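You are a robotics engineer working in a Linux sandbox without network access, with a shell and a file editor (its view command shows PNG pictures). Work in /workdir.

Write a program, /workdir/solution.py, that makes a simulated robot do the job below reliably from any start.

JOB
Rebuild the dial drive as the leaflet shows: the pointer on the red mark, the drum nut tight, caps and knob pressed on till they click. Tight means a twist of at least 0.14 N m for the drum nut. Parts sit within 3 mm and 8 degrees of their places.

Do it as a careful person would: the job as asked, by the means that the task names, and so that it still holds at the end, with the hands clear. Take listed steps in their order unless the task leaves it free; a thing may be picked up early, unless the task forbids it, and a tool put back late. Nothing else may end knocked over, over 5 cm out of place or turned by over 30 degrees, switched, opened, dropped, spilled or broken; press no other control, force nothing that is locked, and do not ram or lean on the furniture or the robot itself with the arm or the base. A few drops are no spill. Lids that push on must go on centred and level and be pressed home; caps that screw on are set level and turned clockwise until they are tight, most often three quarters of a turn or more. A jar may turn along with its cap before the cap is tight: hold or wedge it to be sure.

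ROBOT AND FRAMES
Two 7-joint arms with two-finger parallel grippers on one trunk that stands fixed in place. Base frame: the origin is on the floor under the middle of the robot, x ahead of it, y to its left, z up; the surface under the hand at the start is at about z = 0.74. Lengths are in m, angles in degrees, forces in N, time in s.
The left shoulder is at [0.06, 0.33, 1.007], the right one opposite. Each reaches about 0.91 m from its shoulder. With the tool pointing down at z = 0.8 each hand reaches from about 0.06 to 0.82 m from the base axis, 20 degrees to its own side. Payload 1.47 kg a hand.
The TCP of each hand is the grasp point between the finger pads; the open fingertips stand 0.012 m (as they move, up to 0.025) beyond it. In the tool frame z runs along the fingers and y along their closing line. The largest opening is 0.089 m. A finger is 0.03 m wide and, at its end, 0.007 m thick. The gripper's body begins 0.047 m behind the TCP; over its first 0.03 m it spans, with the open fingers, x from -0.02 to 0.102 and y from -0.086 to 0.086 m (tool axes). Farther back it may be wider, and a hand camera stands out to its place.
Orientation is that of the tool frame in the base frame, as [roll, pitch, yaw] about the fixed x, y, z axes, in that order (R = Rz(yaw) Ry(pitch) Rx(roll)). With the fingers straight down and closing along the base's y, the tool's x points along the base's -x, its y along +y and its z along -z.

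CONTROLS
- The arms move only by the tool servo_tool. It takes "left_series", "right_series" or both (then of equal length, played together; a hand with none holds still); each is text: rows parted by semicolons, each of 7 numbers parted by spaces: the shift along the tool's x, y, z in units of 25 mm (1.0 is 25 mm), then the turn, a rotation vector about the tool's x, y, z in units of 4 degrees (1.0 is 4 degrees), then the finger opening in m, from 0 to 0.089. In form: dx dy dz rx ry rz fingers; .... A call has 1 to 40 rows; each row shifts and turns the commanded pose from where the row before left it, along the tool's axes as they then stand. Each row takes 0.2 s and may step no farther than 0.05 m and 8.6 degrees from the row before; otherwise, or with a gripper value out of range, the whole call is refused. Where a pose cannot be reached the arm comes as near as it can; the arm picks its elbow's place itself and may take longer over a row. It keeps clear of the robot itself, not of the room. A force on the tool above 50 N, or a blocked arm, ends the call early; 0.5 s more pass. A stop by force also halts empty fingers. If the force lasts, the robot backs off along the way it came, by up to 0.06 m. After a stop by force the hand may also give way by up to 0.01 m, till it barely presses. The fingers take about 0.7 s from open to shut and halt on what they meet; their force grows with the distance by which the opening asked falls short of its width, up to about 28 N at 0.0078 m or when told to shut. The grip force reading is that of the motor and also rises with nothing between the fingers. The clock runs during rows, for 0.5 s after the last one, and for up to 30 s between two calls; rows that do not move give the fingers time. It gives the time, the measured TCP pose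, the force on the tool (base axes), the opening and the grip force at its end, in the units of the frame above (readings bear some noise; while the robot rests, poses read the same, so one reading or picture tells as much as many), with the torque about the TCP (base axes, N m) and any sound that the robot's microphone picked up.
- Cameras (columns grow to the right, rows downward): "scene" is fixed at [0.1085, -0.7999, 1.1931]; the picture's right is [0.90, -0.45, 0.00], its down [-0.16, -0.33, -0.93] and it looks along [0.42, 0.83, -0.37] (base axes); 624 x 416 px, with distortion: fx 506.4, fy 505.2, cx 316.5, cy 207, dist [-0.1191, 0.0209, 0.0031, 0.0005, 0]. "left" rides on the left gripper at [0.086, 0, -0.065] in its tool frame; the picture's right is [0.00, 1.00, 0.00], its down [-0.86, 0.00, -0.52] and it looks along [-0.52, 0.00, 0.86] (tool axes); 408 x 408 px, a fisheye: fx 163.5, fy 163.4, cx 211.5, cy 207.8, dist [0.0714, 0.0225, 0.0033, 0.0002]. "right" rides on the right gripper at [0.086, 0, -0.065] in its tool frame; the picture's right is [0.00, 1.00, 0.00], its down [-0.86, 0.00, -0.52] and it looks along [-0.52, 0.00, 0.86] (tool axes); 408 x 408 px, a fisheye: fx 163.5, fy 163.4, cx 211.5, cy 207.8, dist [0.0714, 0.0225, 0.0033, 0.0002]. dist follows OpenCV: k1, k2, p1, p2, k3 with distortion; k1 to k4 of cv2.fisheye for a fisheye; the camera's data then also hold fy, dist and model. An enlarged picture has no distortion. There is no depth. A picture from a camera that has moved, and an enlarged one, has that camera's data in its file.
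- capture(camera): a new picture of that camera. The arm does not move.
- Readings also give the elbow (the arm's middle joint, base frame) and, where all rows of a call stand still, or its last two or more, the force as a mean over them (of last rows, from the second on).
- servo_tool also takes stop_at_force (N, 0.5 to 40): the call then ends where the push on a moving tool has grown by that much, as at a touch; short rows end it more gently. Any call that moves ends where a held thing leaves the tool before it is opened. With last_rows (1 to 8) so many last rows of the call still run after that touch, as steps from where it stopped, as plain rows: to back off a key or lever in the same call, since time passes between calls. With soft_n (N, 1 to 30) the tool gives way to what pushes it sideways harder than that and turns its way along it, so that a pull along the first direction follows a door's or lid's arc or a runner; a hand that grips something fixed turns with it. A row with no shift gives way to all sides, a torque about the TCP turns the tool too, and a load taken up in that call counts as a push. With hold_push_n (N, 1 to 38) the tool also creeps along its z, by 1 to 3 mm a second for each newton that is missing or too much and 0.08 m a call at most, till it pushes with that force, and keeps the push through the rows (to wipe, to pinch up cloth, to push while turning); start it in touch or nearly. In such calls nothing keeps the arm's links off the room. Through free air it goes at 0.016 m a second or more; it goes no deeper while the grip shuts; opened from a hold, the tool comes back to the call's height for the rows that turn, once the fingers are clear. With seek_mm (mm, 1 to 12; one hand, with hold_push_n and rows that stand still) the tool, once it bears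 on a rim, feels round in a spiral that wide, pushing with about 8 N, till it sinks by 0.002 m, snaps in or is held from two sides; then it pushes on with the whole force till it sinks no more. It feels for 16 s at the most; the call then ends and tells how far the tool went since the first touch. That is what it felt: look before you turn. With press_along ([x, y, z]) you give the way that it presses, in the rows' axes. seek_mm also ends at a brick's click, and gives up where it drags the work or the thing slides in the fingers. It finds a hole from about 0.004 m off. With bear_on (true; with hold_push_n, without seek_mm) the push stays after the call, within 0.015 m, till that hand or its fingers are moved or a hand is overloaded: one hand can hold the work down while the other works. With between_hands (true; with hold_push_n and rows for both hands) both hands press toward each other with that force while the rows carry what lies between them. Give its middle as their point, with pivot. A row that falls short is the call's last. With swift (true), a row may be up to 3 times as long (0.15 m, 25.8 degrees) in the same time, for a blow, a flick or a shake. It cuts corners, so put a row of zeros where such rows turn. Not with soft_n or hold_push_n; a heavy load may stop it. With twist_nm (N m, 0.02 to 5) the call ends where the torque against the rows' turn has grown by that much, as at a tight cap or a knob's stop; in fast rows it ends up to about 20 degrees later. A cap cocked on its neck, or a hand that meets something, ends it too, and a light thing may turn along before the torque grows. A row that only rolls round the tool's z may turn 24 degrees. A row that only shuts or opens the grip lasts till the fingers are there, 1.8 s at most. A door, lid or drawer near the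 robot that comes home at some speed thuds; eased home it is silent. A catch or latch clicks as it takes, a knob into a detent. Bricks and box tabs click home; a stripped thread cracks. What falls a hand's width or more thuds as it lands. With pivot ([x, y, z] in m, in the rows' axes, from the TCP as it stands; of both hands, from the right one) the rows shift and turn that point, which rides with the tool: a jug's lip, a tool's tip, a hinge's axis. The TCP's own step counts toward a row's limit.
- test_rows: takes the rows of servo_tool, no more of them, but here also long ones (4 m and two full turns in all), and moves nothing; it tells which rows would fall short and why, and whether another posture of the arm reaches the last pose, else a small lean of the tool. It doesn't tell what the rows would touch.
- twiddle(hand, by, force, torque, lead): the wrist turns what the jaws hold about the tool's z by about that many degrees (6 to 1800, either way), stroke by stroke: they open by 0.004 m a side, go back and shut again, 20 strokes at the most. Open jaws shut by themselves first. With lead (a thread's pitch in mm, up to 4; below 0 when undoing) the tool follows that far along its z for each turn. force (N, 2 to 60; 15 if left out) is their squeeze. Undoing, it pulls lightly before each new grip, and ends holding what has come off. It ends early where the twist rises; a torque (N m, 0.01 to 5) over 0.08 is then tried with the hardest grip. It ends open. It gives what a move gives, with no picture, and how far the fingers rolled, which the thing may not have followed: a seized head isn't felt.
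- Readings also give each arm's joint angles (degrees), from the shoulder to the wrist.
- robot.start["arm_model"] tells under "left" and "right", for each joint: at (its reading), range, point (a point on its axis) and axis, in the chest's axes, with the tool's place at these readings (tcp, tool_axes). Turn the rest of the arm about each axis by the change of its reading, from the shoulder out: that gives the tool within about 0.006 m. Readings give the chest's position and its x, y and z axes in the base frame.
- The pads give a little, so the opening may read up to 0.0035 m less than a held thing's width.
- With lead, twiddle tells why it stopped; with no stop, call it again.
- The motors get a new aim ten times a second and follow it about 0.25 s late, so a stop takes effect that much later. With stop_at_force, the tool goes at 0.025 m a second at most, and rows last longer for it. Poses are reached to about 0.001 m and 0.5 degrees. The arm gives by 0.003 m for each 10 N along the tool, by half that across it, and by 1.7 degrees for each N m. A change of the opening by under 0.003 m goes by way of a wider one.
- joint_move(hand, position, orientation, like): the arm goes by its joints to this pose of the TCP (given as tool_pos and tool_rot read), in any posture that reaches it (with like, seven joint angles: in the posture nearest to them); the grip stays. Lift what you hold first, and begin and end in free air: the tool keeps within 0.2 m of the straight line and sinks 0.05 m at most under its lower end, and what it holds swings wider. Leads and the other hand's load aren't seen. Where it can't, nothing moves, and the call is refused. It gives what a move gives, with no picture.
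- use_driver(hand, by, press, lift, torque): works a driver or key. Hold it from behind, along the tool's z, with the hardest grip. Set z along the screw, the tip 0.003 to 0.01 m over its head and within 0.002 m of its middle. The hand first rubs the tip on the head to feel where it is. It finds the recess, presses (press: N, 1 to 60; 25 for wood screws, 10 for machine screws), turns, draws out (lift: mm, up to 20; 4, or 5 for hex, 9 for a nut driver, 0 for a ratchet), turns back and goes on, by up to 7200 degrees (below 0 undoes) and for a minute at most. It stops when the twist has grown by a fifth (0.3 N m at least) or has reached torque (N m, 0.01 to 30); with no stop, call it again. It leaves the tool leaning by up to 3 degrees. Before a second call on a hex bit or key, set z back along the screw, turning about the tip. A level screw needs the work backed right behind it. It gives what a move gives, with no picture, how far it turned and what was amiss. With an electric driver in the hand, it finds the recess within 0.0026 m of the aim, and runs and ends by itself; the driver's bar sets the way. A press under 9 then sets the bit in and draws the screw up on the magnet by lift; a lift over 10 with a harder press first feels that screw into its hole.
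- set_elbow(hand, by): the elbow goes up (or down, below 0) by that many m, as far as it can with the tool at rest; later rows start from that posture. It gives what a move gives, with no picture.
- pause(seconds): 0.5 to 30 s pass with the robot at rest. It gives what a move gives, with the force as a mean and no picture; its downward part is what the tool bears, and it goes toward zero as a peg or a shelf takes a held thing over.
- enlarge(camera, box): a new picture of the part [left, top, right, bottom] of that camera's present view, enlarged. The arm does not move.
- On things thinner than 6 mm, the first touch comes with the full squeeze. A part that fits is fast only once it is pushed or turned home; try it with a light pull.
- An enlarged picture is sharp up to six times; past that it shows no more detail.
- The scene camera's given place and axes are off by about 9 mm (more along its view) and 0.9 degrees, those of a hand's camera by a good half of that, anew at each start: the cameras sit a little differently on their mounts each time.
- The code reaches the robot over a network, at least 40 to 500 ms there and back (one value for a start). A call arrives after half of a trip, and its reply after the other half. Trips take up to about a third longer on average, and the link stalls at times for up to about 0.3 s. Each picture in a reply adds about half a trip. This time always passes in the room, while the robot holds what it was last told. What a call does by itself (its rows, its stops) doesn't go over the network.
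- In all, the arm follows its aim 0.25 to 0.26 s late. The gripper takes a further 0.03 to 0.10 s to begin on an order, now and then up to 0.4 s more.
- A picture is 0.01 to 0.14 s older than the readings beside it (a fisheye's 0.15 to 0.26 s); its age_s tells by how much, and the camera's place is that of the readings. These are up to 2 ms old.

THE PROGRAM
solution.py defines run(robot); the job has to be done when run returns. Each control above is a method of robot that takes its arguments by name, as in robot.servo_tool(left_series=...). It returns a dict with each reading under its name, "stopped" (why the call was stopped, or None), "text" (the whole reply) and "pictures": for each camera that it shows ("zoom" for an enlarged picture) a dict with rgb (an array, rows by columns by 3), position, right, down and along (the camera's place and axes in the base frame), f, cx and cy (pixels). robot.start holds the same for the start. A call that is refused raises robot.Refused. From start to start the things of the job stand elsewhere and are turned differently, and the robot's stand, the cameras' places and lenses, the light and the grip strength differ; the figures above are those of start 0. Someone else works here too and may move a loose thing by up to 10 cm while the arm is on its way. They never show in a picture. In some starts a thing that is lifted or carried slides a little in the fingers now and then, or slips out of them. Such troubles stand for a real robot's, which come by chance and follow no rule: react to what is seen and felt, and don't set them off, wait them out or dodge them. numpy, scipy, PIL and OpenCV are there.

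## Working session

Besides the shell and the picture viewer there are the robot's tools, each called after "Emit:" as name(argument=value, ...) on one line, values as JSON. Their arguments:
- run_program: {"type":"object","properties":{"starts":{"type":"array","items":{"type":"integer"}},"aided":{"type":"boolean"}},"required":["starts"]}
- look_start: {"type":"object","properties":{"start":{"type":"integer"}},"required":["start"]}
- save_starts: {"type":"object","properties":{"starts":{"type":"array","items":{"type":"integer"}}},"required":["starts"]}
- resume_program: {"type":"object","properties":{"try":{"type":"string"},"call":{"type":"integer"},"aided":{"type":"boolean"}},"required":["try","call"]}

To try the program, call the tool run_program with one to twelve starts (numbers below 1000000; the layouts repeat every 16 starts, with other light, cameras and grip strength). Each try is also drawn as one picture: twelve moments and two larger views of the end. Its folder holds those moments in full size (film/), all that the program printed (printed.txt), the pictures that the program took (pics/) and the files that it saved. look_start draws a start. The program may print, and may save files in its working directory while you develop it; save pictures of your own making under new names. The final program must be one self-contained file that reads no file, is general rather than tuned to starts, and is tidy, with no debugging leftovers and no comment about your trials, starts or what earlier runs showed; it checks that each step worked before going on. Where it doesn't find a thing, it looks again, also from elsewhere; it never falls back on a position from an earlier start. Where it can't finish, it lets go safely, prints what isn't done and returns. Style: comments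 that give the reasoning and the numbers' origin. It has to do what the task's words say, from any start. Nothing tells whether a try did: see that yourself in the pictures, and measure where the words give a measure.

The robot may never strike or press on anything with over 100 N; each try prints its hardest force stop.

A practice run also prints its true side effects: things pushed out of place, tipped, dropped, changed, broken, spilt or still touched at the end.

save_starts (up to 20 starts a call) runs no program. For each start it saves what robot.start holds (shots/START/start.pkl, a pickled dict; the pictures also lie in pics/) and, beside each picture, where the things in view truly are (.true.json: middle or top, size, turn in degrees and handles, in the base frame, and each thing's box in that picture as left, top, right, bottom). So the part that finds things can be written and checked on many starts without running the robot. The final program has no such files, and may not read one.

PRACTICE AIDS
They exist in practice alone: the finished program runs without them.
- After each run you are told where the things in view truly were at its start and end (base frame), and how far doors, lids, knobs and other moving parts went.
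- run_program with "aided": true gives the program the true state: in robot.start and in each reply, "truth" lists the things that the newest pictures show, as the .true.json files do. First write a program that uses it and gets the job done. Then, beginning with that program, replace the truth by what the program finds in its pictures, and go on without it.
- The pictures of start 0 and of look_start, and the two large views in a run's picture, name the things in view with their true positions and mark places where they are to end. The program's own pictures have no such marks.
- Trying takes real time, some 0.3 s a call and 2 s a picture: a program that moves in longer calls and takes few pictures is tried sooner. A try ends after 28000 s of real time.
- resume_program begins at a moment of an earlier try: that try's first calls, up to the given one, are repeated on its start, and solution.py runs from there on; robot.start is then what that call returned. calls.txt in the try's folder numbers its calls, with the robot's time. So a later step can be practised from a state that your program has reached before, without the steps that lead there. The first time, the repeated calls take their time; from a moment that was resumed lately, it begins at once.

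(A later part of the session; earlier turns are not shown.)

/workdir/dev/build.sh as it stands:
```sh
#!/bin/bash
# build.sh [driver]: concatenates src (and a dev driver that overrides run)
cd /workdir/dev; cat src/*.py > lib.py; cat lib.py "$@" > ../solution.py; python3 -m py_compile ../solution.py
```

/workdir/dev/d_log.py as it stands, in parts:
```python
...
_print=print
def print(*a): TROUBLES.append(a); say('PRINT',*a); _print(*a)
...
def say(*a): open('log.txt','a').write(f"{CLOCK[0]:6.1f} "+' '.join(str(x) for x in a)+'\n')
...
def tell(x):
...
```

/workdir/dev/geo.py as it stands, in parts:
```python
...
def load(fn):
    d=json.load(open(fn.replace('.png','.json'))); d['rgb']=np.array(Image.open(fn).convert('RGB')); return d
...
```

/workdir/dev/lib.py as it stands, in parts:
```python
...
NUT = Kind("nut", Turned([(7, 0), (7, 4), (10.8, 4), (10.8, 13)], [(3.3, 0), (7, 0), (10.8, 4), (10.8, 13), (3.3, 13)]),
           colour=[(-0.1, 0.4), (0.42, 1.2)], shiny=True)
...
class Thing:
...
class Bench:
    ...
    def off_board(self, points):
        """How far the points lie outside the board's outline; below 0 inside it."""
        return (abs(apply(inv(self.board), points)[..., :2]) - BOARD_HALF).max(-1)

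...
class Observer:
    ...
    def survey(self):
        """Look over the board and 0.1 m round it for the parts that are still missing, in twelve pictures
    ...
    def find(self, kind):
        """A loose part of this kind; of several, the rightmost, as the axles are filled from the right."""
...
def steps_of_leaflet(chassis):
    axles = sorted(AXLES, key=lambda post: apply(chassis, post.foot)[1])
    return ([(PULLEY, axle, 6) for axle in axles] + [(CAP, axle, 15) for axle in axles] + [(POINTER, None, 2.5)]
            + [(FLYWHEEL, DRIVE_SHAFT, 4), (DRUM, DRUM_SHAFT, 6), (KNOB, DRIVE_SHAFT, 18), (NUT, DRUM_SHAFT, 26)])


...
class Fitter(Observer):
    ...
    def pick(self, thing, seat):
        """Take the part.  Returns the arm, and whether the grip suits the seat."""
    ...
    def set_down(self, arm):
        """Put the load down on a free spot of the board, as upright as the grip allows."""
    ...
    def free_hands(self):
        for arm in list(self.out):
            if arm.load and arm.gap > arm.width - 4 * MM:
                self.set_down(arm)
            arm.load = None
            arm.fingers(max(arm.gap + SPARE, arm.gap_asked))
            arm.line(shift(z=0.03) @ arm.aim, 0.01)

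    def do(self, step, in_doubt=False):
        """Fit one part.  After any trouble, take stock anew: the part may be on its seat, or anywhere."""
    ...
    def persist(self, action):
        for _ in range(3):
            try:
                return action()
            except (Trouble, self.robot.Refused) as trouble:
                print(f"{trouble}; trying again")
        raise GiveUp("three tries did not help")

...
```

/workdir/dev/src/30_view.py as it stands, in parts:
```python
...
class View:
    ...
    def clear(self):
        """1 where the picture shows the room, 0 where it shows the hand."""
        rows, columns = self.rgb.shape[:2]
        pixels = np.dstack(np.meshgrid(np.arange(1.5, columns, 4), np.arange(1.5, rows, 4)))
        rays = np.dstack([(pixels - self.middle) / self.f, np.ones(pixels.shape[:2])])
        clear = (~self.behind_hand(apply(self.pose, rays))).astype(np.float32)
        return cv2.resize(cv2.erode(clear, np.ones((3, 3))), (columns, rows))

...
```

```bash
cd /workdir && for s in 143 159; do echo "== $s"; awk '{printf "%s:%s:%s ", $1,int($2),substr($4,1,1)}' runs/038_start$s/calls.txt | fold -w 220 | sed -n 14,34p; done; cat dev/d_side.py; cat dev/d_raw.py
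```

```text
== 143
s 305:505:s 306:507:s 307:508:s 308:511:s 309:512:p 310:512:e 311:512:e 312:514:s 313:515:s 314:516:s 315:517:s 316:518:s 317:519:s 318:520:s 319:521:p 320:525:s 321:528:s 322:530:s 323:531:p 324:531:e 325:533:s 326:534:
p 327:534:e 328:534:e 329:537:s 330:538:s 331:539:s 332:540:s 333:541:s 334:542:s 335:543:s 336:544:p 337:548:s 338:549:s 339:550:s 340:552:p 341:552:e 342:552:e 343:560:s 344:565:s 345:566:p 346:566:e 347:569:s 348:570:
s 349:571:s 350:574:s 351:575:s 352:576:s 353:578:s 354:580:s 355:582:s 356:583:s 357:586:s 358:587:p 359:587:e 360:588:s 361:590:p 362:590:e 363:590:e 364:592:s 365:593:p 366:593:e 367:596:s 368:597:p 369:597:e 370:602:
s 371:603:p 372:603:e 373:606:s 374:608:p 375:608:e 376:610:s 377:611:p 378:611:e 379:613:s 380:615:p 381:615:e 382:616:s 383:619:s 384:621:j 385:623:s 386:624:p 387:624:e 388:627:s 389:628:p 390:628:e 391:633:s 392:636:
s 393:637:p 394:637:e 395:640:s 396:641:p 397:641:e 398:643:s 399:644:p 400:644:e 401:646:s 402:648:p 403:648:e 404:650:s 405:651:p 406:651:e 407:653:s 408:654:p 409:655:e 410:674:s 411:675:p 412:675:e 413:680:s 414:681:
p 415:681:e 416:692:s 417:697:s 418:699:p 419:699:e 420:701:s 421:703:s 422:704:s 423:705:s 424:706:s 425:707:s 426:708:s 427:709:s 428:711:s 429:712:s 430:713:s 431:715:s 432:718:s 433:720:s 434:721:s 435:723:s 436:724:
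p 437:724:e 438:726:s 439:727:p 440:727:e 441:727:e 442:729:s 443:730:p 444:730:e 445:733:s 446:735:p 447:735:e 448:739:s 449:740:p 450:740:e 451:743:s 452:744:p 453:744:e 454:747:s 455:748:p 456:748:e 457:750:s 458:751:
p 459:751:e 460:754:s 461:755:p 462:755:e 463:758:s 464:760:p 465:760:e 466:763:s 467:764:p 468:767:s 469:768:p 470:768:e 471:771:s 472:772:p 473:772:e 474:774:s 475:775:p 476:775:e 477:777:s 478:779:p 479:779:e 480:780:
s 481:782:p 482:782:e 483:785:s 484:786:p 485:786:e 486:808:s 487:809:p 488:810:e 489:814:s 490:816:p 491:816:e 492:826:s 493:832:s 494:833:p 495:833:e 496:835:s 497:836:s 498:837:s 499:839:s 500:841:s 501:843:s 502:846:
s 503:847:p 504:847:e 505:847:e 506:849:s 507:850:s 508:851:s 509:853:s 510:854:s 511:855:s 512:856:s 513:857:p 514:862:s 515:864:s 516:866:s 517:867:p 518:868:e 519:869:s 520:870:p 521:870:e 522:871:e 523:873:s 524:874:
s 525:875:s 526:876:s 527:877:s 528:878:s 529:879:s 530:880:p 531:883:s 532:885:s 533:886:s 534:887:p 535:887:e 536:887:e 537:890:s 538:892:s 539:895:j 540:898:s 541:899:p 542:899:e 543:901:s 544:902:s 545:903:s 546:904:
s 547:906:s 548:907:s 549:908:s 550:909:s 551:910:s 552:912:s 553:914:s 554:915:p 555:915:e 556:915:e 557:917:s 558:918:s 559:919:s 560:920:s 561:921:p 562:924:s 563:925:s 564:926:s 565:927:p 566:927:e 567:927:e 568:934:
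s 569:938:s 570:939:p 571:939:e 572:942:s 573:944:s 574:945:s 575:946:s 576:947:s 577:949:s 578:952:s 579:954:p 580:954:e 581:955:s 582:956:p 583:956:e 584:956:e 585:958:s 586:959:p 587:959:e 588:963:s 589:964:p 590:964:
e 591:966:s 592:968:p 593:968:e 594:970:s 595:971:p 596:972:e 597:973:s 598:974:p 599:975:e 600:977:s 601:978:p 602:978:e 603:980:s 604:981:p 605:981:e 606:983:s 607:985:p 608:985:e 609:989:s 610:991:s 611:992:p 612:993:
e 613:995:s 614:996:p 615:996:e 616:998:s 617:999:p 618:999:e 619:1002:s 620:1003:p 621:1003:e 622:1005:s 623:1006:p 624:1006:e 625:1008:s 626:1009:p 627:1009:e 628:1022:s 629:1023:p 630:1023:e 631:1026:s 632:1027:p 633:
1027:e 634:1037:s 635:1041:s 636:1042:p 637:1042:e 638:1046:s 639:1047:p 640:1048:e 641:1055:s 642:1056:p 643:1056:e 644:1059:s 645:1061:s 646:1062:s 647:1063:s 648:1064:s 649:1065:s 650:1069:s 651:1070:p 652:1070:e 653:
1072:s 654:1073:p 655:1073:e 656:1073:e 657:1075:s 658:1076:p 659:1076:e 660:1079:s 661:1080:p 662:1081:e 663:1083:s 664:1084:p 665:1085:e 666:1087:s 667:1088:p 668:1089:e 669:1090:s 670:1091:p 671:1092:e 672:1094:s 673:
1095:p 674:1095:e 675:1097:s 676:1098:p 677:1098:e 678:1101:s 679:1102:p 680:1102:e 681:1106:s 682:1108:s 683:1109:p 684:1110:e 685:1112:s 686:1113:p 687:1114:e 688:1115:s 689:1116:p 690:1117:e 691:1119:s 692:1120:p 693:
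1120:e 694:1122:s 695:1123:p 696:1123:e 697:1125:s 698:1127:p 699:1127:e 700:1140:s 701:1141:p 702:1145:s 703:1146:p 704:1146:e 705:1151:s 706:1152:p 707:1152:e 708:1161:s 709:1162:p 710:1162:e 711:1168:s 712:1170:p 713:
1170:e 714:1174:s 715:1175:p 716:1175:e 717:1184:s 718:1185:p 719:1185:e 720:1192:s 721:1193:p 722:1193:e 723:1198:s 724:1199:p 725:1199:e 726:1208:s 727:1209:p 728:1209:e 729:1212:s 730:1220:s 731:1221:s 732:1225:s 733:
1226:s 734:1228:s 735:1232:s 736:1233:p 737:1233:e 738:1235:s 739:1236:p 740:1236:e 741:1236:e 742:1238:s 743:1239:p 744:1239:e 745:1242:s 746:1244:p 747:1244:e 748:1246:s 749:1247:p 750:1248:e 751:1250:s 752:1252:p 753:
== 159
24:e 305:528:s 306:529:p 307:529:e 308:532:s 309:534:p 310:534:e 311:540:s 312:541:p 313:542:e 314:544:s 315:546:p 316:546:e 317:548:s 318:549:p 319:549:e 320:551:s 321:552:p 322:553:e 323:555:s 324:556:p 325:556:e 326:5
59:s 327:560:p 328:560:e 329:564:s 330:565:p 331:568:s 332:569:p 333:569:e 334:572:s 335:574:p 336:574:e 337:576:s 338:577:p 339:578:s 340:579:p 341:579:e 342:582:s 343:583:p 344:583:e 345:585:s 346:586:p 347:586:e 348:5
89:s 349:590:p 350:590:e 351:619:s 352:620:p 353:620:e 354:625:s 355:626:p 356:626:e 357:647:s 358:648:p 359:650:s 360:653:s 361:655:p 362:655:e 363:660:s 364:661:p 365:661:e 366:679:s 367:680:p 368:680:e 369:683:s 370:6
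85:s 371:686:s 372:687:s 373:688:s 374:690:s 375:691:s 376:693:s 377:700:s 378:701:p 379:702:e 380:702:e 381:707:s 382:709:s 383:710:s 384:711:p 385:713:s 386:714:s 387:716:s 388:717:p 389:717:e 390:717:e 391:721:s 392:7
24:s 393:729:j 394:733:s 395:734:p 396:734:e 397:740:s 398:741:s 399:742:s 400:743:s 401:745:s 402:746:s 403:748:s 404:749:s 405:752:s 406:753:p 407:753:e 408:753:e 409:756:s 410:757:s 411:758:s 412:759:s 413:760:s 414:7
61:s 415:762:s 416:763:p 417:767:s 418:768:s 419:770:s 420:771:p 421:771:e 422:771:e 423:779:s 424:780:p 425:786:s 426:787:p 427:787:e 428:790:s 429:791:s 430:792:s 431:793:s 432:795:s 433:796:s 434:798:s 435:802:s 436:8
03:p 437:803:e 438:803:e 439:806:s 440:807:s 441:808:s 442:809:p 443:814:s 444:815:s 445:817:s 446:818:p 447:818:e 448:818:e 449:821:s 450:824:s 451:827:j 452:829:s 453:830:p 454:830:e 455:833:s 456:834:s 457:835:s 458:8
36:s 459:837:s 460:839:s 461:840:s 462:841:s 463:843:s 464:844:s 465:847:s 466:848:p 467:848:e 468:848:e 469:850:s 470:852:s 471:853:s 472:854:s 473:855:s 474:856:p 475:858:s 476:860:s 477:861:s 478:863:p 479:863:e 480:8
63:e 481:870:s 482:871:p 483:875:s 484:876:p 485:876:e 486:880:s 487:882:s 488:883:s 489:884:s 490:886:s 491:887:s 492:891:s 493:892:p 494:892:e 495:894:s 496:895:p 497:895:e 498:895:e 499:897:s 500:898:p 501:899:e 502:9
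02:s 503:903:p 504:903:e 505:906:s 506:907:p 507:907:e 508:910:s 509:911:p 510:912:e 511:914:s 512:915:p 513:916:s 514:917:p 515:918:e 516:920:s 517:921:p 518:921:e 519:923:s 520:924:p 521:924:e 522:927:s 523:928:p 524:9
29:e 525:932:s 526:934:p 527:936:s 528:937:p 529:938:e 530:940:s 531:942:p 532:942:e 533:944:s 534:945:p 535:945:e 536:947:s 537:948:p 538:949:e 539:951:s 540:952:p 541:952:e 542:955:s 543:956:p 544:956:e 545:970:s 546:9
71:p 547:975:s 548:976:p 549:977:e 550:981:s 551:982:p 552:983:e 553:990:s 554:991:p 555:991:e 556:994:s 557:996:s 558:997:s 559:998:s 560:1000:s 561:1001:s 562:1005:s 563:1006:p 564:1006:e 565:1008:s 566:1009:p 567:1009
:e 568:1010:e 569:1011:s 570:1013:p 571:1013:e 572:1016:s 573:1018:p 574:1018:e 575:1020:s 576:1021:p 577:1022:e 578:1024:s 579:1025:p 580:1026:e 581:1027:s 582:1029:p 583:1029:e 584:1031:s 585:1032:p 586:1032:e 587:1034
:s 588:1035:p 589:1036:e 590:1038:s 591:1039:p 592:1039:e 593:1043:s 594:1045:p 595:1047:s 596:1049:p 597:1049:e 598:1051:s 599:1053:p 600:1053:e 601:1055:s 602:1056:p 603:1056:e 604:1058:s 605:1059:p 606:1060:e 607:1061
:s 608:1063:p 609:1063:e 610:1065:s 611:1067:p 612:1067:e 613:1082:s 614:1083:p 615:1087:s 616:1088:p 617:1088:e 618:1093:s 619:1094:p 620:1094:e 621:1102:s 622:1103:p 623:1104:e 624:1107:s 625:1111:s 626:1112:s 627:1115
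:s 628:1116:s 629:1117:s 630:1121:s 631:1122:p 632:1122:e 633:1124:s 634:1125:p 635:1125:e 636:1125:e 637:1127:s 638:1129:p 639:1129:e 640:1132:s 641:1133:p 642:1133:e 643:1136:s 644:1138:p 645:1138:e 646:1141:s 647:1142
:p 648:1142:e 649:1144:s 650:1145:p 651:1145:e 652:1147:s 653:1149:p 654:1149:e 655:1150:s 656:1153:s 657:1156:j 658:1158:s 659:1159:p 660:1159:e 661:1162:s 662:1163:p 663:1163:e 664:1167:s 665:1168:p 666:1171:s 667:1173
:p 668:1174:s 669:1175:p 670:1175:e 671:1178:s 672:1179:p 673:1179:e 674:1182:s 675:1183:p 676:1183:e 677:1185:s 678:1187:p 679:1187:e 680:1189:s 681:1191:p 682:1191:e 683:1193:s 684:1195:p 685:1195:e 686:1208:s 687:1210
:p 688:1214:s 689:1215:p 690:1215:e 691:1220:s 692:1221:p 693:1221:e 694:1234:s 695:1235:p 696:1235:e 697:1245:s 698:1247:p 699:1247:e 700:1251:s 701:1253:p 702:1253:e 703:1264:s 704:1266:p 705:1266:e 706:1276:s 707:1277
:p 708:1278:e 709:1282:s 710:1283:p 711:1284:e 712:1292:s 713:1293:p 714:1293:e 715:1300:s 716:1302:p 717:1302:e 718:1306:s 719:1307:p 720:1308:e 721:1316:s 722:1317:p 723:1317:e 724:1324:s 725:1325:p 726:1325:e 727:1330
:s 728:1331:p 729:1332:e 730:1343:s 731:1344:p 732:1344:e 733:1354:s 734:1355:p 735:1356:e 736:1360:s 737:1362:p 738:1362:e 739:1373:s 740:1375:p 741:1375:e 742:1385:s 743:1387:p 744:1387:e 745:1391:s 746:1393:p 747:1393

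LIMIT=2200; MAXT=60
FORCED=[None]
_plan=Fitter.plan; _rp=Fitter.resting_places; _wo=Terrain.way_out; WAY=[None]
def rp(s,terrain,thing):
    if FORCED[0] is None: return _rp(s,terrain,thing)
    kind=thing.shape; leans,spots,yaws,ax=FORCED[0]; spots=spots or terrain.free_spots(kind.radius+8*MM,s.arms,4); P=[]
    for lean in leans:
        L=turn(ax,lean)@shift(*-kind.middle); low=apply(L,kind.surface)[:,2].min()
        P+=[shift(*sp-low*UP+MM*UP)@turn_z(y)@L for sp in spots for y in yaws]
    return np.array(P),np.repeat(1.5*np.arange(len(leans)),len(P)//len(leans))
def plan(s,th,seat):
    if FORCED[0] is None: return _plan(s,th,seat)
    T=Terrain(s.bench,th); p=plan_move(T,s.choice_of_arms(),th,*s.resting_places(T,th)); say('forced',tell(p))
    if p.arm is None: raise Trouble('dev: no forced plan')
    return p,False
Fitter.plan=plan; Fitter.resting_places=rp
def wo(T,th):
    r=_wo(T,th) if WAY[0] is None else WAY[0]; say('   slide',(r*1000).round()); return r
Terrain.way_out=wo
def truth_near(s,kind,p):
    s.out[0].look(p,.1); T=[t for t in s.robot.last['truth'] if t['name'].split()[-1]==kind.name]
    return [(((np.array(t['centre'])-s.bench.chassis[:3,3])@s.bench.chassis[:3,:3]*1000).round().tolist(),t['tilt']) for t in T if np.linalg.norm(np.array(t['centre'])-p)<.07]
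def forced(s,th,seat,leans,spots=None,yaws=range(0,360,20),ax=(0,1,0)):
    FORCED[0]=(leans,spots,yaws,ax)
    try: arm,_=s.pick(th,seat); s.set_down(arm)
    finally: FORCED[0]=None
    th=s.look_again(s.bench.loose[-1]); say('SCRAMBLED',th.shape.name,leans[0],tell(th),truth_near(s,th.shape,th.middle)); return th
def recover(s,th,seat):
    kind=th.shape; t0=CLOCK[0]; n=len(TROUBLES); p=th.middle
    for k in range(7):
        try:
            if not th:
                s.survey(); th=min((x for x in s.bench.loose if x.shape is kind),key=lambda x:np.linalg.norm(x.middle-p))
            if th.standing and s.bench.off_plate(th.middle)>.02: say('RESULT',kind.name,'ok','%.0fs'%(CLOCK[0]-t0),k,len(TROUBLES)-n,truth_near(s,kind,th.middle)); return
            arm,direct=s.pick(th,seat); s.set_down(arm); p=s.bench.loose[-1].middle; th=s.look_again(s.bench.loose[-1])
        except Trouble as e:
            print(e); s.free_hands(); th=None
            if len(TROUBLES)-n>2: break
    say('RESULT',kind.name,'FAILED')
def scenario(s,kind,what):
    seat=s.seat(next(st for st in steps_of_leaflet(s.bench.chassis) if st[0] is kind)); ch=s.bench.chassis; yaw=heading(ch[:3,0])
    th=min((x for x in s.bench.loose if x.shape is kind),key=lambda x:(not x.standing,abs(x.middle[0]-.45)+abs(x.middle[1])))
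    side=[90,80,70,62] if kind is not NUT else [90,82]
    ax=(-1,0,0) if kind is POINTER else (0,1,0); along=(yaw,yaw+180)
    say('SCENARIO',kind.name,what)
    if what=='side': th=forced(s,th,seat,side,ax=ax)
    elif what=='flip':
        th=forced(s,th,seat,side,ax=ax); th=forced(s,th,seat,[180,170,160,150],ax=ax)
    else:
        gap=kind.radius+.017
        if what=='wall':
            sign=-np.sign(ch[0,1]); pts=[(x,sign*(.061+gap),-.02) for x in np.arange(-.1,.11,.02)]
        else: sign=-1; pts=[(x,.0415-gap,0) for x in(-.06,-.03,.04,.06)]
        th=forced(s,th,seat,side,ax=ax)
        th=forced(s,th,seat,[90],[apply(ch,p) for p in pts],along,ax)
        y=apply(inv(ch),th.middle)[1]; goal=sign*(.061+kind.width/2) if what=='wall' else .0415-kind.width/2
        for _ in range(3):
            y=apply(inv(ch),th.middle)[1]
            if abs(goal-y)<.003: break
            WAY[0]=ch[:3,1]*(goal-y)
            try: th=s.look_again(s.drag(th))
            finally: WAY[0]=None
            say('SCRAMBLED drag to y',round(goal*1000),tell(th),truth_near(s,kind,th.middle))
    recover(s,th,seat)
SETS=[[(CAP,'rail'),(POINTER,'wall'),(CAP,'wall')],[(POINTER,'rail'),(NUT,'wall'),(CAP,'wall')]]
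def rebuild(s):
    s.persist(s.get_bearings); s.persist(s.survey)
    for kind,what in SETS[int(s.bench.chassis[1,3]<-.085)]:
        try: scenario(s,kind,what)
        except (Trouble,GiveUp,ValueError) as e: say('scenario failed',repr(e)); s.free_hands(); s.survey()
Fitter.rebuild=rebuild

class A(Arm):
    def __init__(s,r,side):
        s.robot,s.side=r,side; s.sign=1 if side=='left' else -1; s.mount=np.eye(4); s.load=None; s.heard=''; s.unreached=[]; s.shoulder=np.array([.06,.33*s.sign,1.007]); s.note(r.start); s.aim=s.pose; s.gap_asked=0.
def attempt(a,robot):
    for point,roll in [(p,r) for p in [(.42,.2,1.04),(.5,.05,1.1),(.27,.56,1.06),(.6,.1,1.15)] for r in (50,200)]:
        try:
            a.reset_posture(hand_frame(point,a.yaw_for(point,roll))); print('OK',point,roll,a.joints,a.reply['clock']); return True
        except robot.Refused as e: pass
    print('all refused',a.pose[:3,3],a.joints)
def run(robot):
    np.set_printoptions(precision=4,suppress=True,linewidth=200)
    a=A(robot,'left'); print(robot.start['text'])
    for d in((0,0,.04),(0,0,.003),(0,0,.01),(0,0,-.01),(.004,0,0),(.02,0,0),(-.05,0,0)):
        a.line(shift(*d)@a.aim,stop_at_force=30) if d[0]==.004 else a.line(shift(*d)@a.aim)
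        print(d,a.aim[:3,3],a.pose[:3,3],a.joints,[k for k in a.reply if not k.startswith(('left_','right_','chest'))],a.reply['stopped'],[l for l in a.reply['text'].split('\n') if not l.startswith(('left_','right_','chest'))])
```

View /workdir/runs/038_start159/film.png

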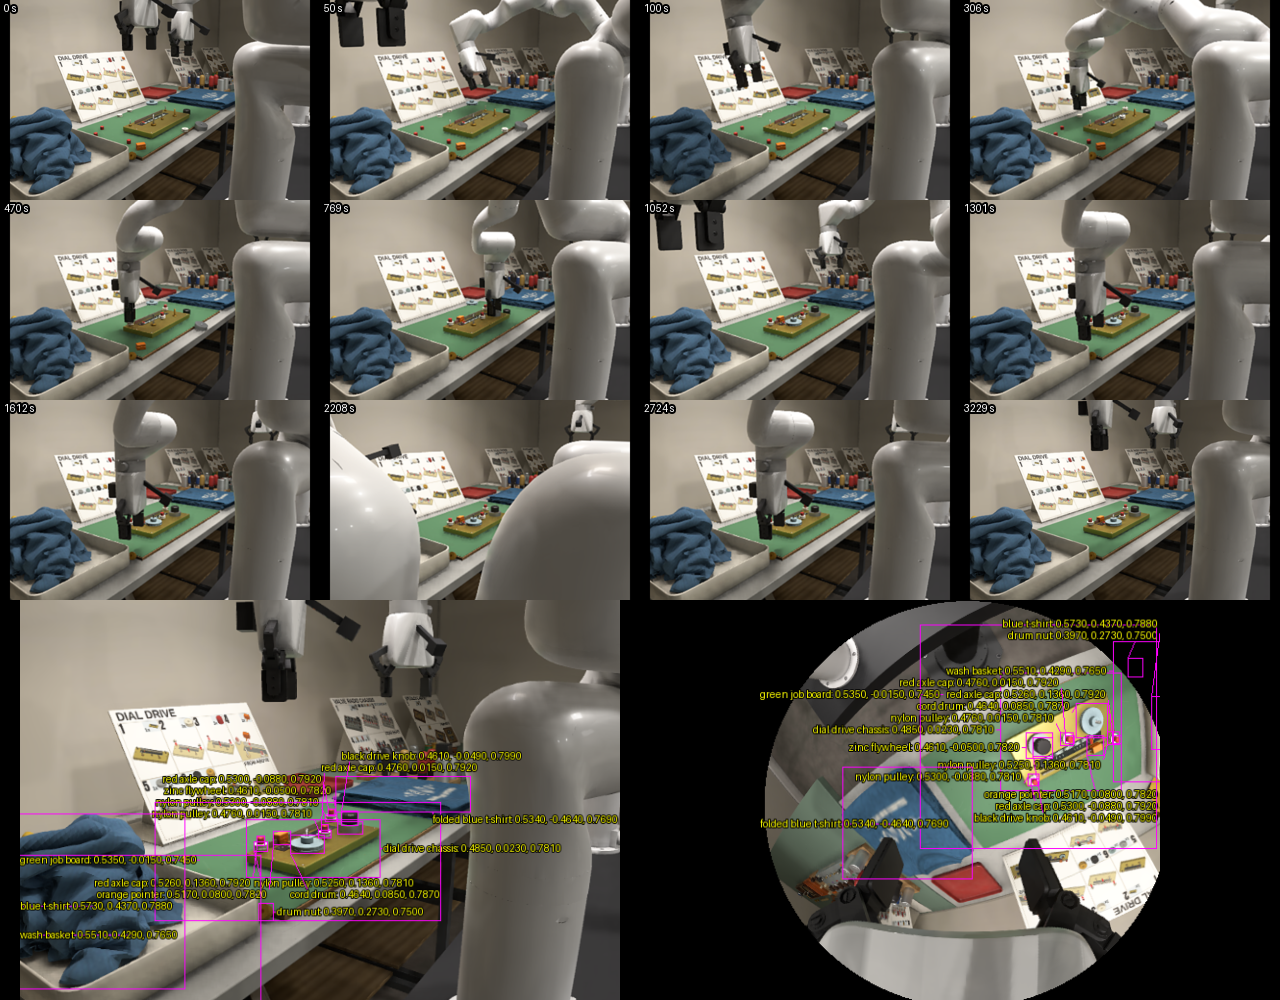

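```bash
cd /workdir && awk '/do .*knob/{f=1} f' runs/029_start111/log.txt | cut -c1-230 | head -70; for r in 018 019 020; do echo == $r; grep -nE "nut|PRINT" runs/${r}_start47/log.txt | cut -c1-200 | head -24; done; find runs -name 'data.pkl' | wc -l; find runs -name 'data.pkl' | tr '\n' ' '; ls shots 2>/dev/null | tr '\n' ' '
```

```text
 595.3 do (knob [ 72 -25] 18) -> None [array([  87,   22,  -56,  121,   25,   49, -144])]
 595.3     plan <nut [396.7 272.8 750.3] t56> [464.3  84.7 797.6] -> (Plan 8.2l w22 a30 h27 r60 x-11 True) 
 608.7       recognise 3 (0.6074 <nut [396.6 272.8 750.4] t56>)
 614.3       #393  l {'stop_at_force': 6} z819.5 F [-1.4, 0.8, 1.3] gap 0.0304 STOP  
 616.5     grasp RAISED Trouble('a finger met something beside the nut')
 616.5   pick RAISED Trouble('a finger met something beside the nut')
 616.5 PRINT nut: a finger met something beside the nut; looking again
 619.0   free_hands -> None 
 624.2       chassis seen [0.3  0.82] -0.01 133
 624.2   locate_chassis -> None 
 627.1       chassis seen [-0.03 -0.09] -0.03 86
 627.1     glance_at_dial l  -> True 
 627.1     check_seat  nut -> None None
 630.5       chassis seen [0.18 1.02] 0.04 134
 630.5     locate_chassis -> None 
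 635.2     check_seat  nut -> None None
 635.2   finish (nut [-62 -19] 26) -> (False None) 
 696.0 TRAVEL [414.8 -74.5 943.2] [ 270. -560. 1060.] h0.917 got [ 260.8 -558.4 1064.5] ang 0.4 post [[0.37, 136.519, 61.838], [0.381, 40.0, 94.733]] [82.1, -14.7, -46.7, 134.6, -6.5, 47.9, -33.4] [41.5, -72.1, -43.6, 126.5, -45.3
 702.0       recognise 1 (0.728 <nut [396.2 272.7 751.3] t56>)
 707.6       recognise 2 (0.6714 <nut [396.6 272.9 750.5] t56>)
 707.6       recognise 2 (0.6309 <nut [396.9 273.  750.1] t56>)
 707.6     inspect <nut [396.1 273.4 748. ] t56> -> <nut [396.6 272.9 750.5] t56> 
 707.6   survey -> None board [533.8 -15.9 751.6] <nut [396.6 272.9 750.5] t56>
 707.6     plan <nut [396.6 272.9 750.5] t56> [464.3  84.7 797.6] -> (Plan 8.0l w22 a50 h6 r87 x-8 True) 
 715.1       recognise 3 (0.6524 <nut [396.5 272.8 750.6] t55>)
 730.7     grasp Plan 8.0l w22 a50 h6 r87 x-8 <nut [396.5 272.8 750.6] t55> -> None 
 730.7   pick <nut [396.6 272.9 750.5] t56> [464.3  84.7 797.6] -> (l True) 
 730.7   insert l (nut [-62 -19] 26) -> False 
 736.1     check_load l ->  moved [ 0.2 -0.1 -0.2] pitch 0.2
 739.4       #475  l {'stop_at_force': 3} z783.4 F [-0.9, -0.4, 0.9] gap 0.0213 STOP  
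 739.4     lower l [379.7  51.4 783.5] -> -0.0001061 
 742.1   set_down l -> None 
 745.1       recognise 1 (0.8194 <nut [386.7  53.1 758.1] t0F>)
 745.1   inspect <nut [393.9  54.2 758.1] t0> -> <nut [386.7  53.1 758.1] t0F> 
 745.1     plan <nut [386.7  53.1 758.1] t0F> [464.3  84.7 797.6] -> (Plan 1.0l w22 a0 h0 r53 x0 True) 
 748.8       recognise 2 (0.7904 <nut [386.6  53.  758.1] t0F>)
 763.8     grasp Plan 1.0l w22 a0 h0 r53 x0 <nut [386.6  53.  758.1] t0F> -> None 
 763.8   pick <nut [386.7  53.1 758.1] t0F> [464.3  84.7 797.6] -> (l True) 
 767.1       chassis seen [-0.02 -0.17] -0.02 59
 767.1     glance_at_dial l  -> True 
 767.1     check_load l ->  moved [ 0.   0.  -0.1] pitch 0.8
 778.2       #507  l {'stop_at_force': 5} z832.4 F [-0.3, 0.5, -0.1] gap 0.0209 STOP  
 778.2     lower l [464.3  84.6 826.7] -> 0.005662 
 780.5   insert l (nut [-62 -19] 26) -> True 
 781.7       chassis seen [-0.55  0.08] 0.14 64
 781.7     glance_at_dial l  -> True 
 781.7     check_seat  nut -> <nut [464.2  84.9 809.4] t0> off [-0.1  0.3  5.3] ang 0.0 ev 0.50
 785.0       chassis seen [0.14 0.9 ] 0.16 135
 785.0     locate_chassis -> None 
 796.0     check_seat  nut -> <nut [463.7  84.8 810.5] t0> off [-0.7  0.1  6.4] ang 0.0 ev 0.65
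 871.5       #533 twiddle r {'by': 1800, 'force': 20, 'torque': 0.2, 'lead': 1.0} z834.3 F [0.5, 0.4, -0.1] gap 0.0328   585.0
 871.5 TEXT ['fingers rolled: 585.0', 'strokes: 10'] [-0.03, 0.02, -0.02]
 873.8       chassis seen [ 0.04 -0.24] 0.17 85
 873.8       glance_at_dial r  -> True 
 873.8       check_seat  nut -> <nut [464.3  84.7 808. ] t0> off [-0.   0.   3.9] ang 0.0 ev 0.76
 947.9       #545 twiddle r {'by': 1800, 'force': 20, 'torque': 0.2, 'lead': 1.0} z831.7 F [-0.8, -0.3, 0.1] gap 0.0329   569.0
 947.9 TEXT ['fingers rolled: 569.0', 'strokes: 9'] [0.0, 0.0, 0.01]
 950.2       chassis seen [ 0.16 -0.04] 0.21 82
 950.2       glance_at_dial r  -> True 
 950.2       check_seat  nut -> <nut [464.3  84.7 806.8] t0> off [-0.   0.   2.7] ang 0.0 ev 0.76
1023.1       #556 twiddle r {'by': 1800, 'force': 20, 'torque': 0.2, 'lead': 1.0} z831.2 F [0.8, -0.9, 0.8] gap 0.0338   569.0
1023.1 TEXT ['fingers rolled: 569.0', 'strokes: 10'] [-0.01, -0.02, -0.01]
1025.4       chassis seen [-0.13 -0.19] 0.33 82
1025.4       glance_at_dial r  -> True 
1025.4       check_seat  nut -> <nut [464.1  84.7 804.9] t0> off [-0.2  0.   0.8] ang 0.0 ev 0.72
1094.7       #572 twiddle r {'by': 1800, 'force': 20, 'torque': 0.2, 'lead': 1.0} z828.6 F [-0.2, -0.2, -0.9] gap 0.0338 the twist at the wrist rose to the torque asked for  452.0
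1094.7 TEXT ['fingers rolled: 452.0', 'strokes: 8', 'stopped: the twist at the wrist rose to the torque asked for'] [-0.05, 0.0, 0.02]
1097.0       chassis seen [-0.42 -0.75] 0.27 100
1097.0       glance_at_dial r  -> True 
1097.0       check_seat  nut -> <nut [463.6  83.9 804. ] t0> off [-0.   0.1 -0.1] ang 0.0 ev 0.79
== 018
2: 135.4 survey -> None board [533.2 -13.  751.8] <drum [ 693.  -212.6  761.8] t0F> <flywheel [347.1 -49.  753. ] t8> <cap [462.1 215.4 757.8] t0F> <pulley [373.8  26.1 760.2] t15> <pulley [679.2  30.
45: 307.5 PRINT cap: the cap is not where it was; looking again
54: 379.6   survey -> None board [533.4 -12.7 751.8] <cap [462.3 215.8 757.8] t0F> <knob [ 466.4 -155.2  761.8] t0F> <cap [591.5 234.8 757.8] t0F> <drum [ 693.4 -212.2  761.8] t0F> <flywheel [347.5 -4
103: 588.4 PRINT pointer: the pointer slipped out of the fingers; looking again
== 019
2: 154.7 survey -> None board [533.5 -15.6 751.8] <drum [ 693.4 -212.6  761.8] t0F> <cap [462.1 215.9 757.8] t0F> <cap [622.2 178.6 757.8] t0F> <pulley [373.6  26.4 760.3] t16> <knob [ 466.8 -155.4  7
25: 243.6 PRINT pulley: the pulley is not where it was; looking again
36: 315.7   survey -> None board [533.7 -15.2 751.8] <cap [461.9 216.1 757.8] t0F> <knob [ 466.7 -155.5  761.8] t0F> <cap [622.3 178.8 757.8] t0F> <pulley [679.5  31.1 756.3] t0F> <drum [ 693.6 -212.3
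195: 888.3 PRINT Stopped, as the pointer could not be fitted.  Not fitted: pointer, flywheel, drum, knob, nut
== 020
10: 206.4       recognise 2 (0.04126 <nut [339.6 -35.7 747.1] t0F>)
16: 234.8       recognise 1 (0.6692 <nut [395.7 272.8 751.5] t56>)
17: 241.2       recognise 2 (0.6172 <nut [396.6 273.1 750. ] t57>)
24: 241.2       recognise 2 (0.6172 <nut [396.6 273.1 750. ] t57>)
25: 241.2   inspect <nut [396.8 271.  754.6] t64> -> <nut [396.6 273.1 750. ] t57> 
26: 241.2 survey -> None board [536.7 -13.4 751.6] <drum [ 693.4 -212.7  761.6] t0F> <flywheel [348.  -48.7 751.8] t15> <pulley [372.5  26.4 756.1] t0F> <knob [ 466.8 -155.6  761.6] t0F> <cap [462.3 2
191: 819.3     plan <nut [396.6 273.1 750. ] t57> [464.4  85.  797.6] -> (Plan 8.1l w22 a40 h17 r72 x-9 True) 
192: 835.3       recognise 3 (0.5238 <nut [396.9 273.1 749.8] t57>)
193: 851.8     grasp Plan 8.1l w22 a40 h17 r72 x-9 <nut [396.9 273.1 749.8] t57> -> None 
194: 851.8   pick <nut [396.6 273.1 750. ] t57> [464.4  85.  797.6] -> (l True) 
200: 872.2   insert l (nut drum shaft 26) -> True 
203: 873.5     check_seat  nut -> None None
206: 882.6     check_seat  nut -> <nut [464.2  84.8 808.9] t0> off [ 0.4 -0.3  4.8] ang 0.0 ev 0.73
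211: 962.2       check_seat  nut -> <nut [463.9  85.3 805.7] t0> off [0.  0.2 1.7] ang 0.0 ev 0.64
216:1054.8       check_seat  nut -> <nut [463.9  85.1 802.6] t0> off [ 0.1 -0.  -1.4] ang 0.0 ev 0.68
217:1054.8     tighten (nut drum shaft 26) <nut [464.2  84.8 808.9] t0> -> True 
218:1054.8   finish (nut drum shaft 26) l -> (True <nut [464.2  84.8 808.9] t0>) 
219:1054.8 do (nut drum shaft 26) -> None [array([  4,  12,  28, 125,  -8,  46, -66])]
25
runs/014_start38/data.pkl runs/011_start18/data.pkl runs/014_start36/data.pkl runs/012_start31/data.pkl runs/011_start19/data.pkl runs/015_start36/data.pkl runs/012_start22/data.pkl runs/013_start41/data.pkl runs/012_start26/data.pkl runs/012_start23/data.pkl runs/012_start20/data.pkl runs/012_start25/data.pkl runs/016_start38/data.pkl runs/013_start32/data.pkl runs/013_start46/data.pkl runs/012_start29/data.pkl runs/012_start21/data.pkl runs/015_start39/data.pkl runs/016_start36/data.pkl runs/012_start27/data.pkl runs/011_start17/data.pkl runs/012_start24/data.pkl runs/012_start28/data.pkl runs/012_start16/data.pkl runs/015_start38/data.pkl 0 1 10 11 12 13 14 15 2 3 4 5 6 7 8 9 
```

```bash
cd /workdir && python3 - <<'EOF'
import json,glob
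for s in range(16):
    T={}
    for f in glob.glob(f'shots/{s}/**/*.true.json',recursive=True):
        d=json.load(open(f))
        for t in (d if isinstance(d,list) else d.get('things',d.get('truth',[]))):
            T[(t['name'],tuple(t.get('centre',t.get('top',()))))]=t
    if s==15:
        for t in T.values(): print({k:v for k,v in t.items() if k!='box'})
    b=[t for t in T.values() if 'board' in t['name']]
    k=[t for t in T.values() if 'basket' in t['name']]
    if b and k: print(s,'board',b[0]['centre'],'basket',k[0]['centre'],k[0]['size'])
EOF
cat > dev/d_nut.py <<'EOF'

LIMIT=620; MAXT=2
def rebuild(s):
    s.persist(s.get_bearings); s.persist(s.survey)
    steps=steps_of_leaflet(s.bench.chassis)
    s.do(steps[6]); TROUBLES.clear()
    seat=s.seat(steps[-1])
    for k in range(8):
        try:
            th=s.find(NUT)
            if th.standing and s.bench.off_board(th.middle)<0: say('RESULT ok',k,len(TROUBLES)); _print('RESULT ok',k,len(TROUBLES)); return
            arm,direct=s.pick(th,seat); s.set_down(arm)
        except Trouble as e:
            print(e); s.free_hands()
            if not any(t.shape is NUT for t in s.bench.loose): s.survey()
Fitter.rebuild=rebuild
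Fitter.withdraw=lambda s:None
_ev=Thing.evidence
def ev(t,V,o=()):
    r=_ev(t,V,o)
    import sys
    if sys._getframe(1).f_code.co_name=='pick': say('      last view',tell(t),'%.2f'%r)
    return r
Thing.evidence=ev
EOF
dev/build.sh d_log.py d_nut.py
```

```text
0 board [0.585, -0.115, 0.745] basket [0.6, 0.33, 0.765] [0.35, 0.27, 0.05]
2 board [0.485, 0.035, 0.745] basket [0.5, 0.48, 0.765] [0.35, 0.27, 0.05]
4 board [0.635, -0.115, 0.745] basket [0.65, 0.33, 0.765] [0.35, 0.27, 0.05]
5 board [0.546, -0.059, 0.745] basket [0.55, 0.38, 0.765] [0.35, 0.27, 0.05]
6 board [0.484, -0.008, 0.745] basket [0.5, 0.43, 0.765] [0.35, 0.27, 0.05]
7 board [0.497, -0.157, 0.745] basket [0.5, 0.28, 0.765] [0.35, 0.27, 0.05]
9 board [0.495, -0.161, 0.745] basket [0.5, 0.28, 0.765] [0.35, 0.27, 0.05]
10 board [0.585, -0.065, 0.745] basket [0.6, 0.38, 0.765] [0.35, 0.27, 0.05]
11 board [0.635, 0.035, 0.745] basket [0.65, 0.48, 0.765] [0.35, 0.27, 0.05]
13 board [0.535, -0.065, 0.745] basket [0.55, 0.38, 0.765] [0.35, 0.27, 0.05]
{'name': 'dial drive chassis', 'centre': [0.485, 0.023, 0.781], 'size': [0.26, 0.122, 0.06], 'yaw': -89.0, 'tilt': 0, 'foot_top_z': [0.751, 0.811]}
{'name': 'nylon pulley', 'centre': [0.373, 0.026, 0.755], 'size': [0.023, 0.023, 0.009], 'yaw': 116.0, 'tilt': 0, 'foot_top_z': [0.751, 0.76]}
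{'name': 'nylon pulley', 'centre': [0.679, 0.03, 0.755], 'size': [0.023, 0.023, 0.009], 'yaw': 166.0, 'tilt': 0, 'foot_top_z': [0.751, 0.76]}
{'name': 'nylon pulley', 'centre': [0.695, -0.049, 0.755], 'size': [0.023, 0.023, 0.009], 'yaw': -44.0, 'tilt': 0, 'foot_top_z': [0.751, 0.76]}
{'name': 'cord drum', 'centre': [0.694, -0.213, 0.761], 'size': [0.058, 0.058, 0.02], 'yaw': 48.0, 'tilt': 0, 'foot_top_z': [0.751, 0.771]}
{'name': 'zinc flywheel', 'centre': [0.348, -0.049, 0.753], 'size': [0.048, 0.048, 0.014], 'yaw': -65.0, 'tilt': 14, 'foot_top_z': [0.738, 0.767]}
{'name': 'orange pointer', 'centre': [0.415, 0.219, 0.759], 'size': [0.026, 0.035, 0.017], 'yaw': 54.0, 'tilt': 0, 'foot_top_z': [0.751, 0.768]}
{'name': 'red axle cap', 'centre': [0.622, 0.178, 0.757], 'size': [0.013, 0.013, 0.012], 'yaw': -49.0, 'tilt': 0, 'foot_top_z': [0.751, 0.763]}
{'name': 'red axle cap', 'centre': [0.591, 0.234, 0.757], 'size': [0.013, 0.013, 0.012], 'yaw': 77.0, 'tilt': 0, 'foot_top_z': [0.751, 0.763]}
{'name': 'red axle cap', 'centre': [0.462, 0.215, 0.757], 'size': [0.013, 0.013, 0.012], 'yaw': 98.0, 'tilt': 0, 'foot_top_z': [0.751, 0.763]}
{'name': 'drum nut', 'centre': [0.397, 0.273, 0.75], 'size': [0.022, 0.022, 0.013], 'yaw': -12.0, 'tilt': 56, 'foot_top_z': [0.735, 0.765]}
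{'name': 'black drive knob', 'centre': [0.467, -0.156, 0.761], 'size': [0.032, 0.032, 0.02], 'yaw': -19.0, 'tilt': 0, 'foot_top_z': [0.751, 0.771]}
{'name': 'blue t-shirt', 'centre': [0.573, 0.438, 0.788], 'corners': [[0.425, 0.502, 0.751], [0.471, 0.354, 0.746], [0.648, 0.375, 0.805], [0.644, 0.529, 0.747]], 'top_z': 0.888}
{'name': 'wash basket', 'centre': [0.55, 0.43, 0.765], 'size': [0.35, 0.27, 0.05], 'yaw': 180.0, 'tilt': 0, 'foot_top_z': [0.74, 0.79]}
{'name': 'green job board', 'centre': [0.535, -0.015, 0.745], 'size': [0.56, 0.33, 0.011], 'yaw': -90.0, 'tilt': 0, 'foot_top_z': [0.74, 0.751]}
{'name': 'dial drive leaflet', 'centre': [0.861, -0.048, 0.873], 'size': [0.42, 0.193, 0.265], 'yaw': -89.0, 'tilt': 0, 'foot_top_z': [0.74, 1.005]}
15 board [0.535, -0.015, 0.745] basket [0.55, 0.43, 0.765] [0.35, 0.27, 0.05]
```

Emit:
run_program(starts=[143,159], aided=true)

```text
start 143: the program ran to its end; ended at 301 s after 155 calls; force stops 0; side effects: none; picture: runs/039_start143/film.png
truly, at the start (base frame, m): dial drive chassis middle [0.485, 0.023, 0.781], turned -89.0 degrees; nylon pulley middle [0.373, 0.026, 0.755], turned 116.0 degrees; nylon pulley middle [0.679, 0.03, 0.755], turned 166.0 degrees; nylon pulley middle [0.695, -0.049, 0.755], turned -44.0 degrees; cord drum middle [0.694, -0.213, 0.761], turned 48.0 degrees; zinc flywheel middle [0.348, -0.049, 0.753], turned -65.0 degrees; orange pointer middle [0.415, 0.219, 0.759], turned 54.0 degrees; red axle cap middle [0.622, 0.178, 0.757], turned -49.0 degrees; red axle cap middle [0.591, 0.234, 0.757], turned 77.0 degrees; red axle cap middle [0.462, 0.215, 0.757], turned 98.0 degrees; drum nut middle [0.397, 0.273, 0.75], turned -12.0 degrees; black drive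 knob middle [0.467, -0.156, 0.761], turned -19.0 degrees; green job board middle [0.535, -0.015, 0.745], turned -90.0 degrees; blue t-shirt middle [0.573, 0.438, 0.788]; wash basket middle [0.55, 0.43, 0.765], turned 180.0 degrees; folded blue t-shirt middle [0.534, -0.464, 0.769], turned -89.0 degrees
truly, at the end (base frame, m): dial drive chassis middle [0.485, 0.023, 0.781], turned -89.0 degrees; nylon pulley middle [0.373, 0.026, 0.755], turned 116.0 degrees; nylon pulley middle [0.695, -0.049, 0.755], turned -44.0 degrees; cord drum middle [0.694, -0.213, 0.761], turned 48.0 degrees; zinc flywheel middle [0.348, -0.049, 0.753], turned -65.0 degrees; orange pointer middle [0.517, 0.081, 0.782], turned -89.0 degrees; red axle cap middle [0.462, 0.215, 0.757], turned 98.0 degrees; drum nut middle [0.397, 0.273, 0.75], turned -12.0 degrees; black drive knob middle [0.467, -0.156, 0.761], turned -19.0 degrees; blue t-shirt middle [0.571, 0.436, 0.788]; wash basket middle [0.548, 0.427, 0.765], turned -180.0 degrees; screening can middle [0.52, -0.69, 0.796], turned -90.0 degrees; folded blue t-shirt middle [0.534, -0.464, 0.769], turned -89.0 degrees; screening can middle [0.52, -0.76, 0.796], turned -90.0 degrees; folded blue t-shirt middle [0.551, -0.459, 0.749], turned -91.0 degrees; red valve middle [0.584, -0.69, 0.798], turned -70.0 degrees
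a finger met something beside the nut
a finger met something beside the nut
a finger met something beside the nut
EXC SystemExit('limit')

start 159: the program ran to its end; ended at 257 s after 140 calls; force stops 0; side effects: none; picture: runs/039_start159/film.png
truly, at the start (base frame, m): dial drive chassis middle [0.485, 0.023, 0.781], turned -89.0 degrees; nylon pulley middle [0.373, 0.026, 0.755], turned 116.0 degrees; nylon pulley middle [0.679, 0.03, 0.755], turned 166.0 degrees; nylon pulley middle [0.695, -0.049, 0.755], turned -44.0 degrees; cord drum middle [0.694, -0.213, 0.761], turned 48.0 degrees; zinc flywheel middle [0.348, -0.049, 0.753], turned -65.0 degrees; orange pointer middle [0.415, 0.22, 0.759], turned 54.0 degrees; red axle cap middle [0.622, 0.178, 0.757], turned -49.0 degrees; red axle cap middle [0.591, 0.234, 0.757], turned 77.0 degrees; red axle cap middle [0.462, 0.215, 0.757], turned 98.0 degrees; drum nut middle [0.397, 0.273, 0.75], turned -12.0 degrees; black drive knob middle [0.467, -0.156, 0.761], turned -19.0 degrees; green job board middle [0.535, -0.015, 0.745], turned -90.0 degrees; blue t-shirt middle [0.572, 0.438, 0.788]; wash basket middle [0.55, 0.43, 0.765], turned -180.0 degrees; dial drive leaflet middle [0.861, -0.048, 0.873], turned -89.0 degrees
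truly, at the end (base frame, m): dial drive chassis middle [0.485, 0.023, 0.781], turned -89.0 degrees; nylon pulley middle [0.373, 0.026, 0.755], turned 116.0 degrees; nylon pulley middle [0.679, 0.03, 0.755], turned 166.0 degrees; nylon pulley middle [0.695, -0.049, 0.755], turned -44.0 degrees; cord drum middle [0.694, -0.213, 0.761], turned 48.0 degrees; zinc flywheel middle [0.348, -0.049, 0.753], turned -65.0 degrees; orange pointer middle [0.517, 0.08, 0.782], turned -89.0 degrees; red axle cap middle [0.622, 0.178, 0.757], turned -49.0 degrees; red axle cap middle [0.591, 0.234, 0.757], turned 77.0 degrees; red axle cap middle [0.462, 0.215, 0.757], turned 98.0 degrees; drum nut middle [0.39, 0.082, 0.757], turned -95.0 degrees; black drive knob middle [0.467, -0.156, 0.761], turned -19.0 degrees; green job board middle [0.535, -0.015, 0.745], turned -90.0 degrees; screening can middle [0.52, -0.69, 0.796], turned -90.0 degrees; wash basket middle [0.549, 0.432, 0.765], turned 180.0 degrees; blue t-shirt middle [0.572, 0.44, 0.788]
RESULT ok 1 0
```

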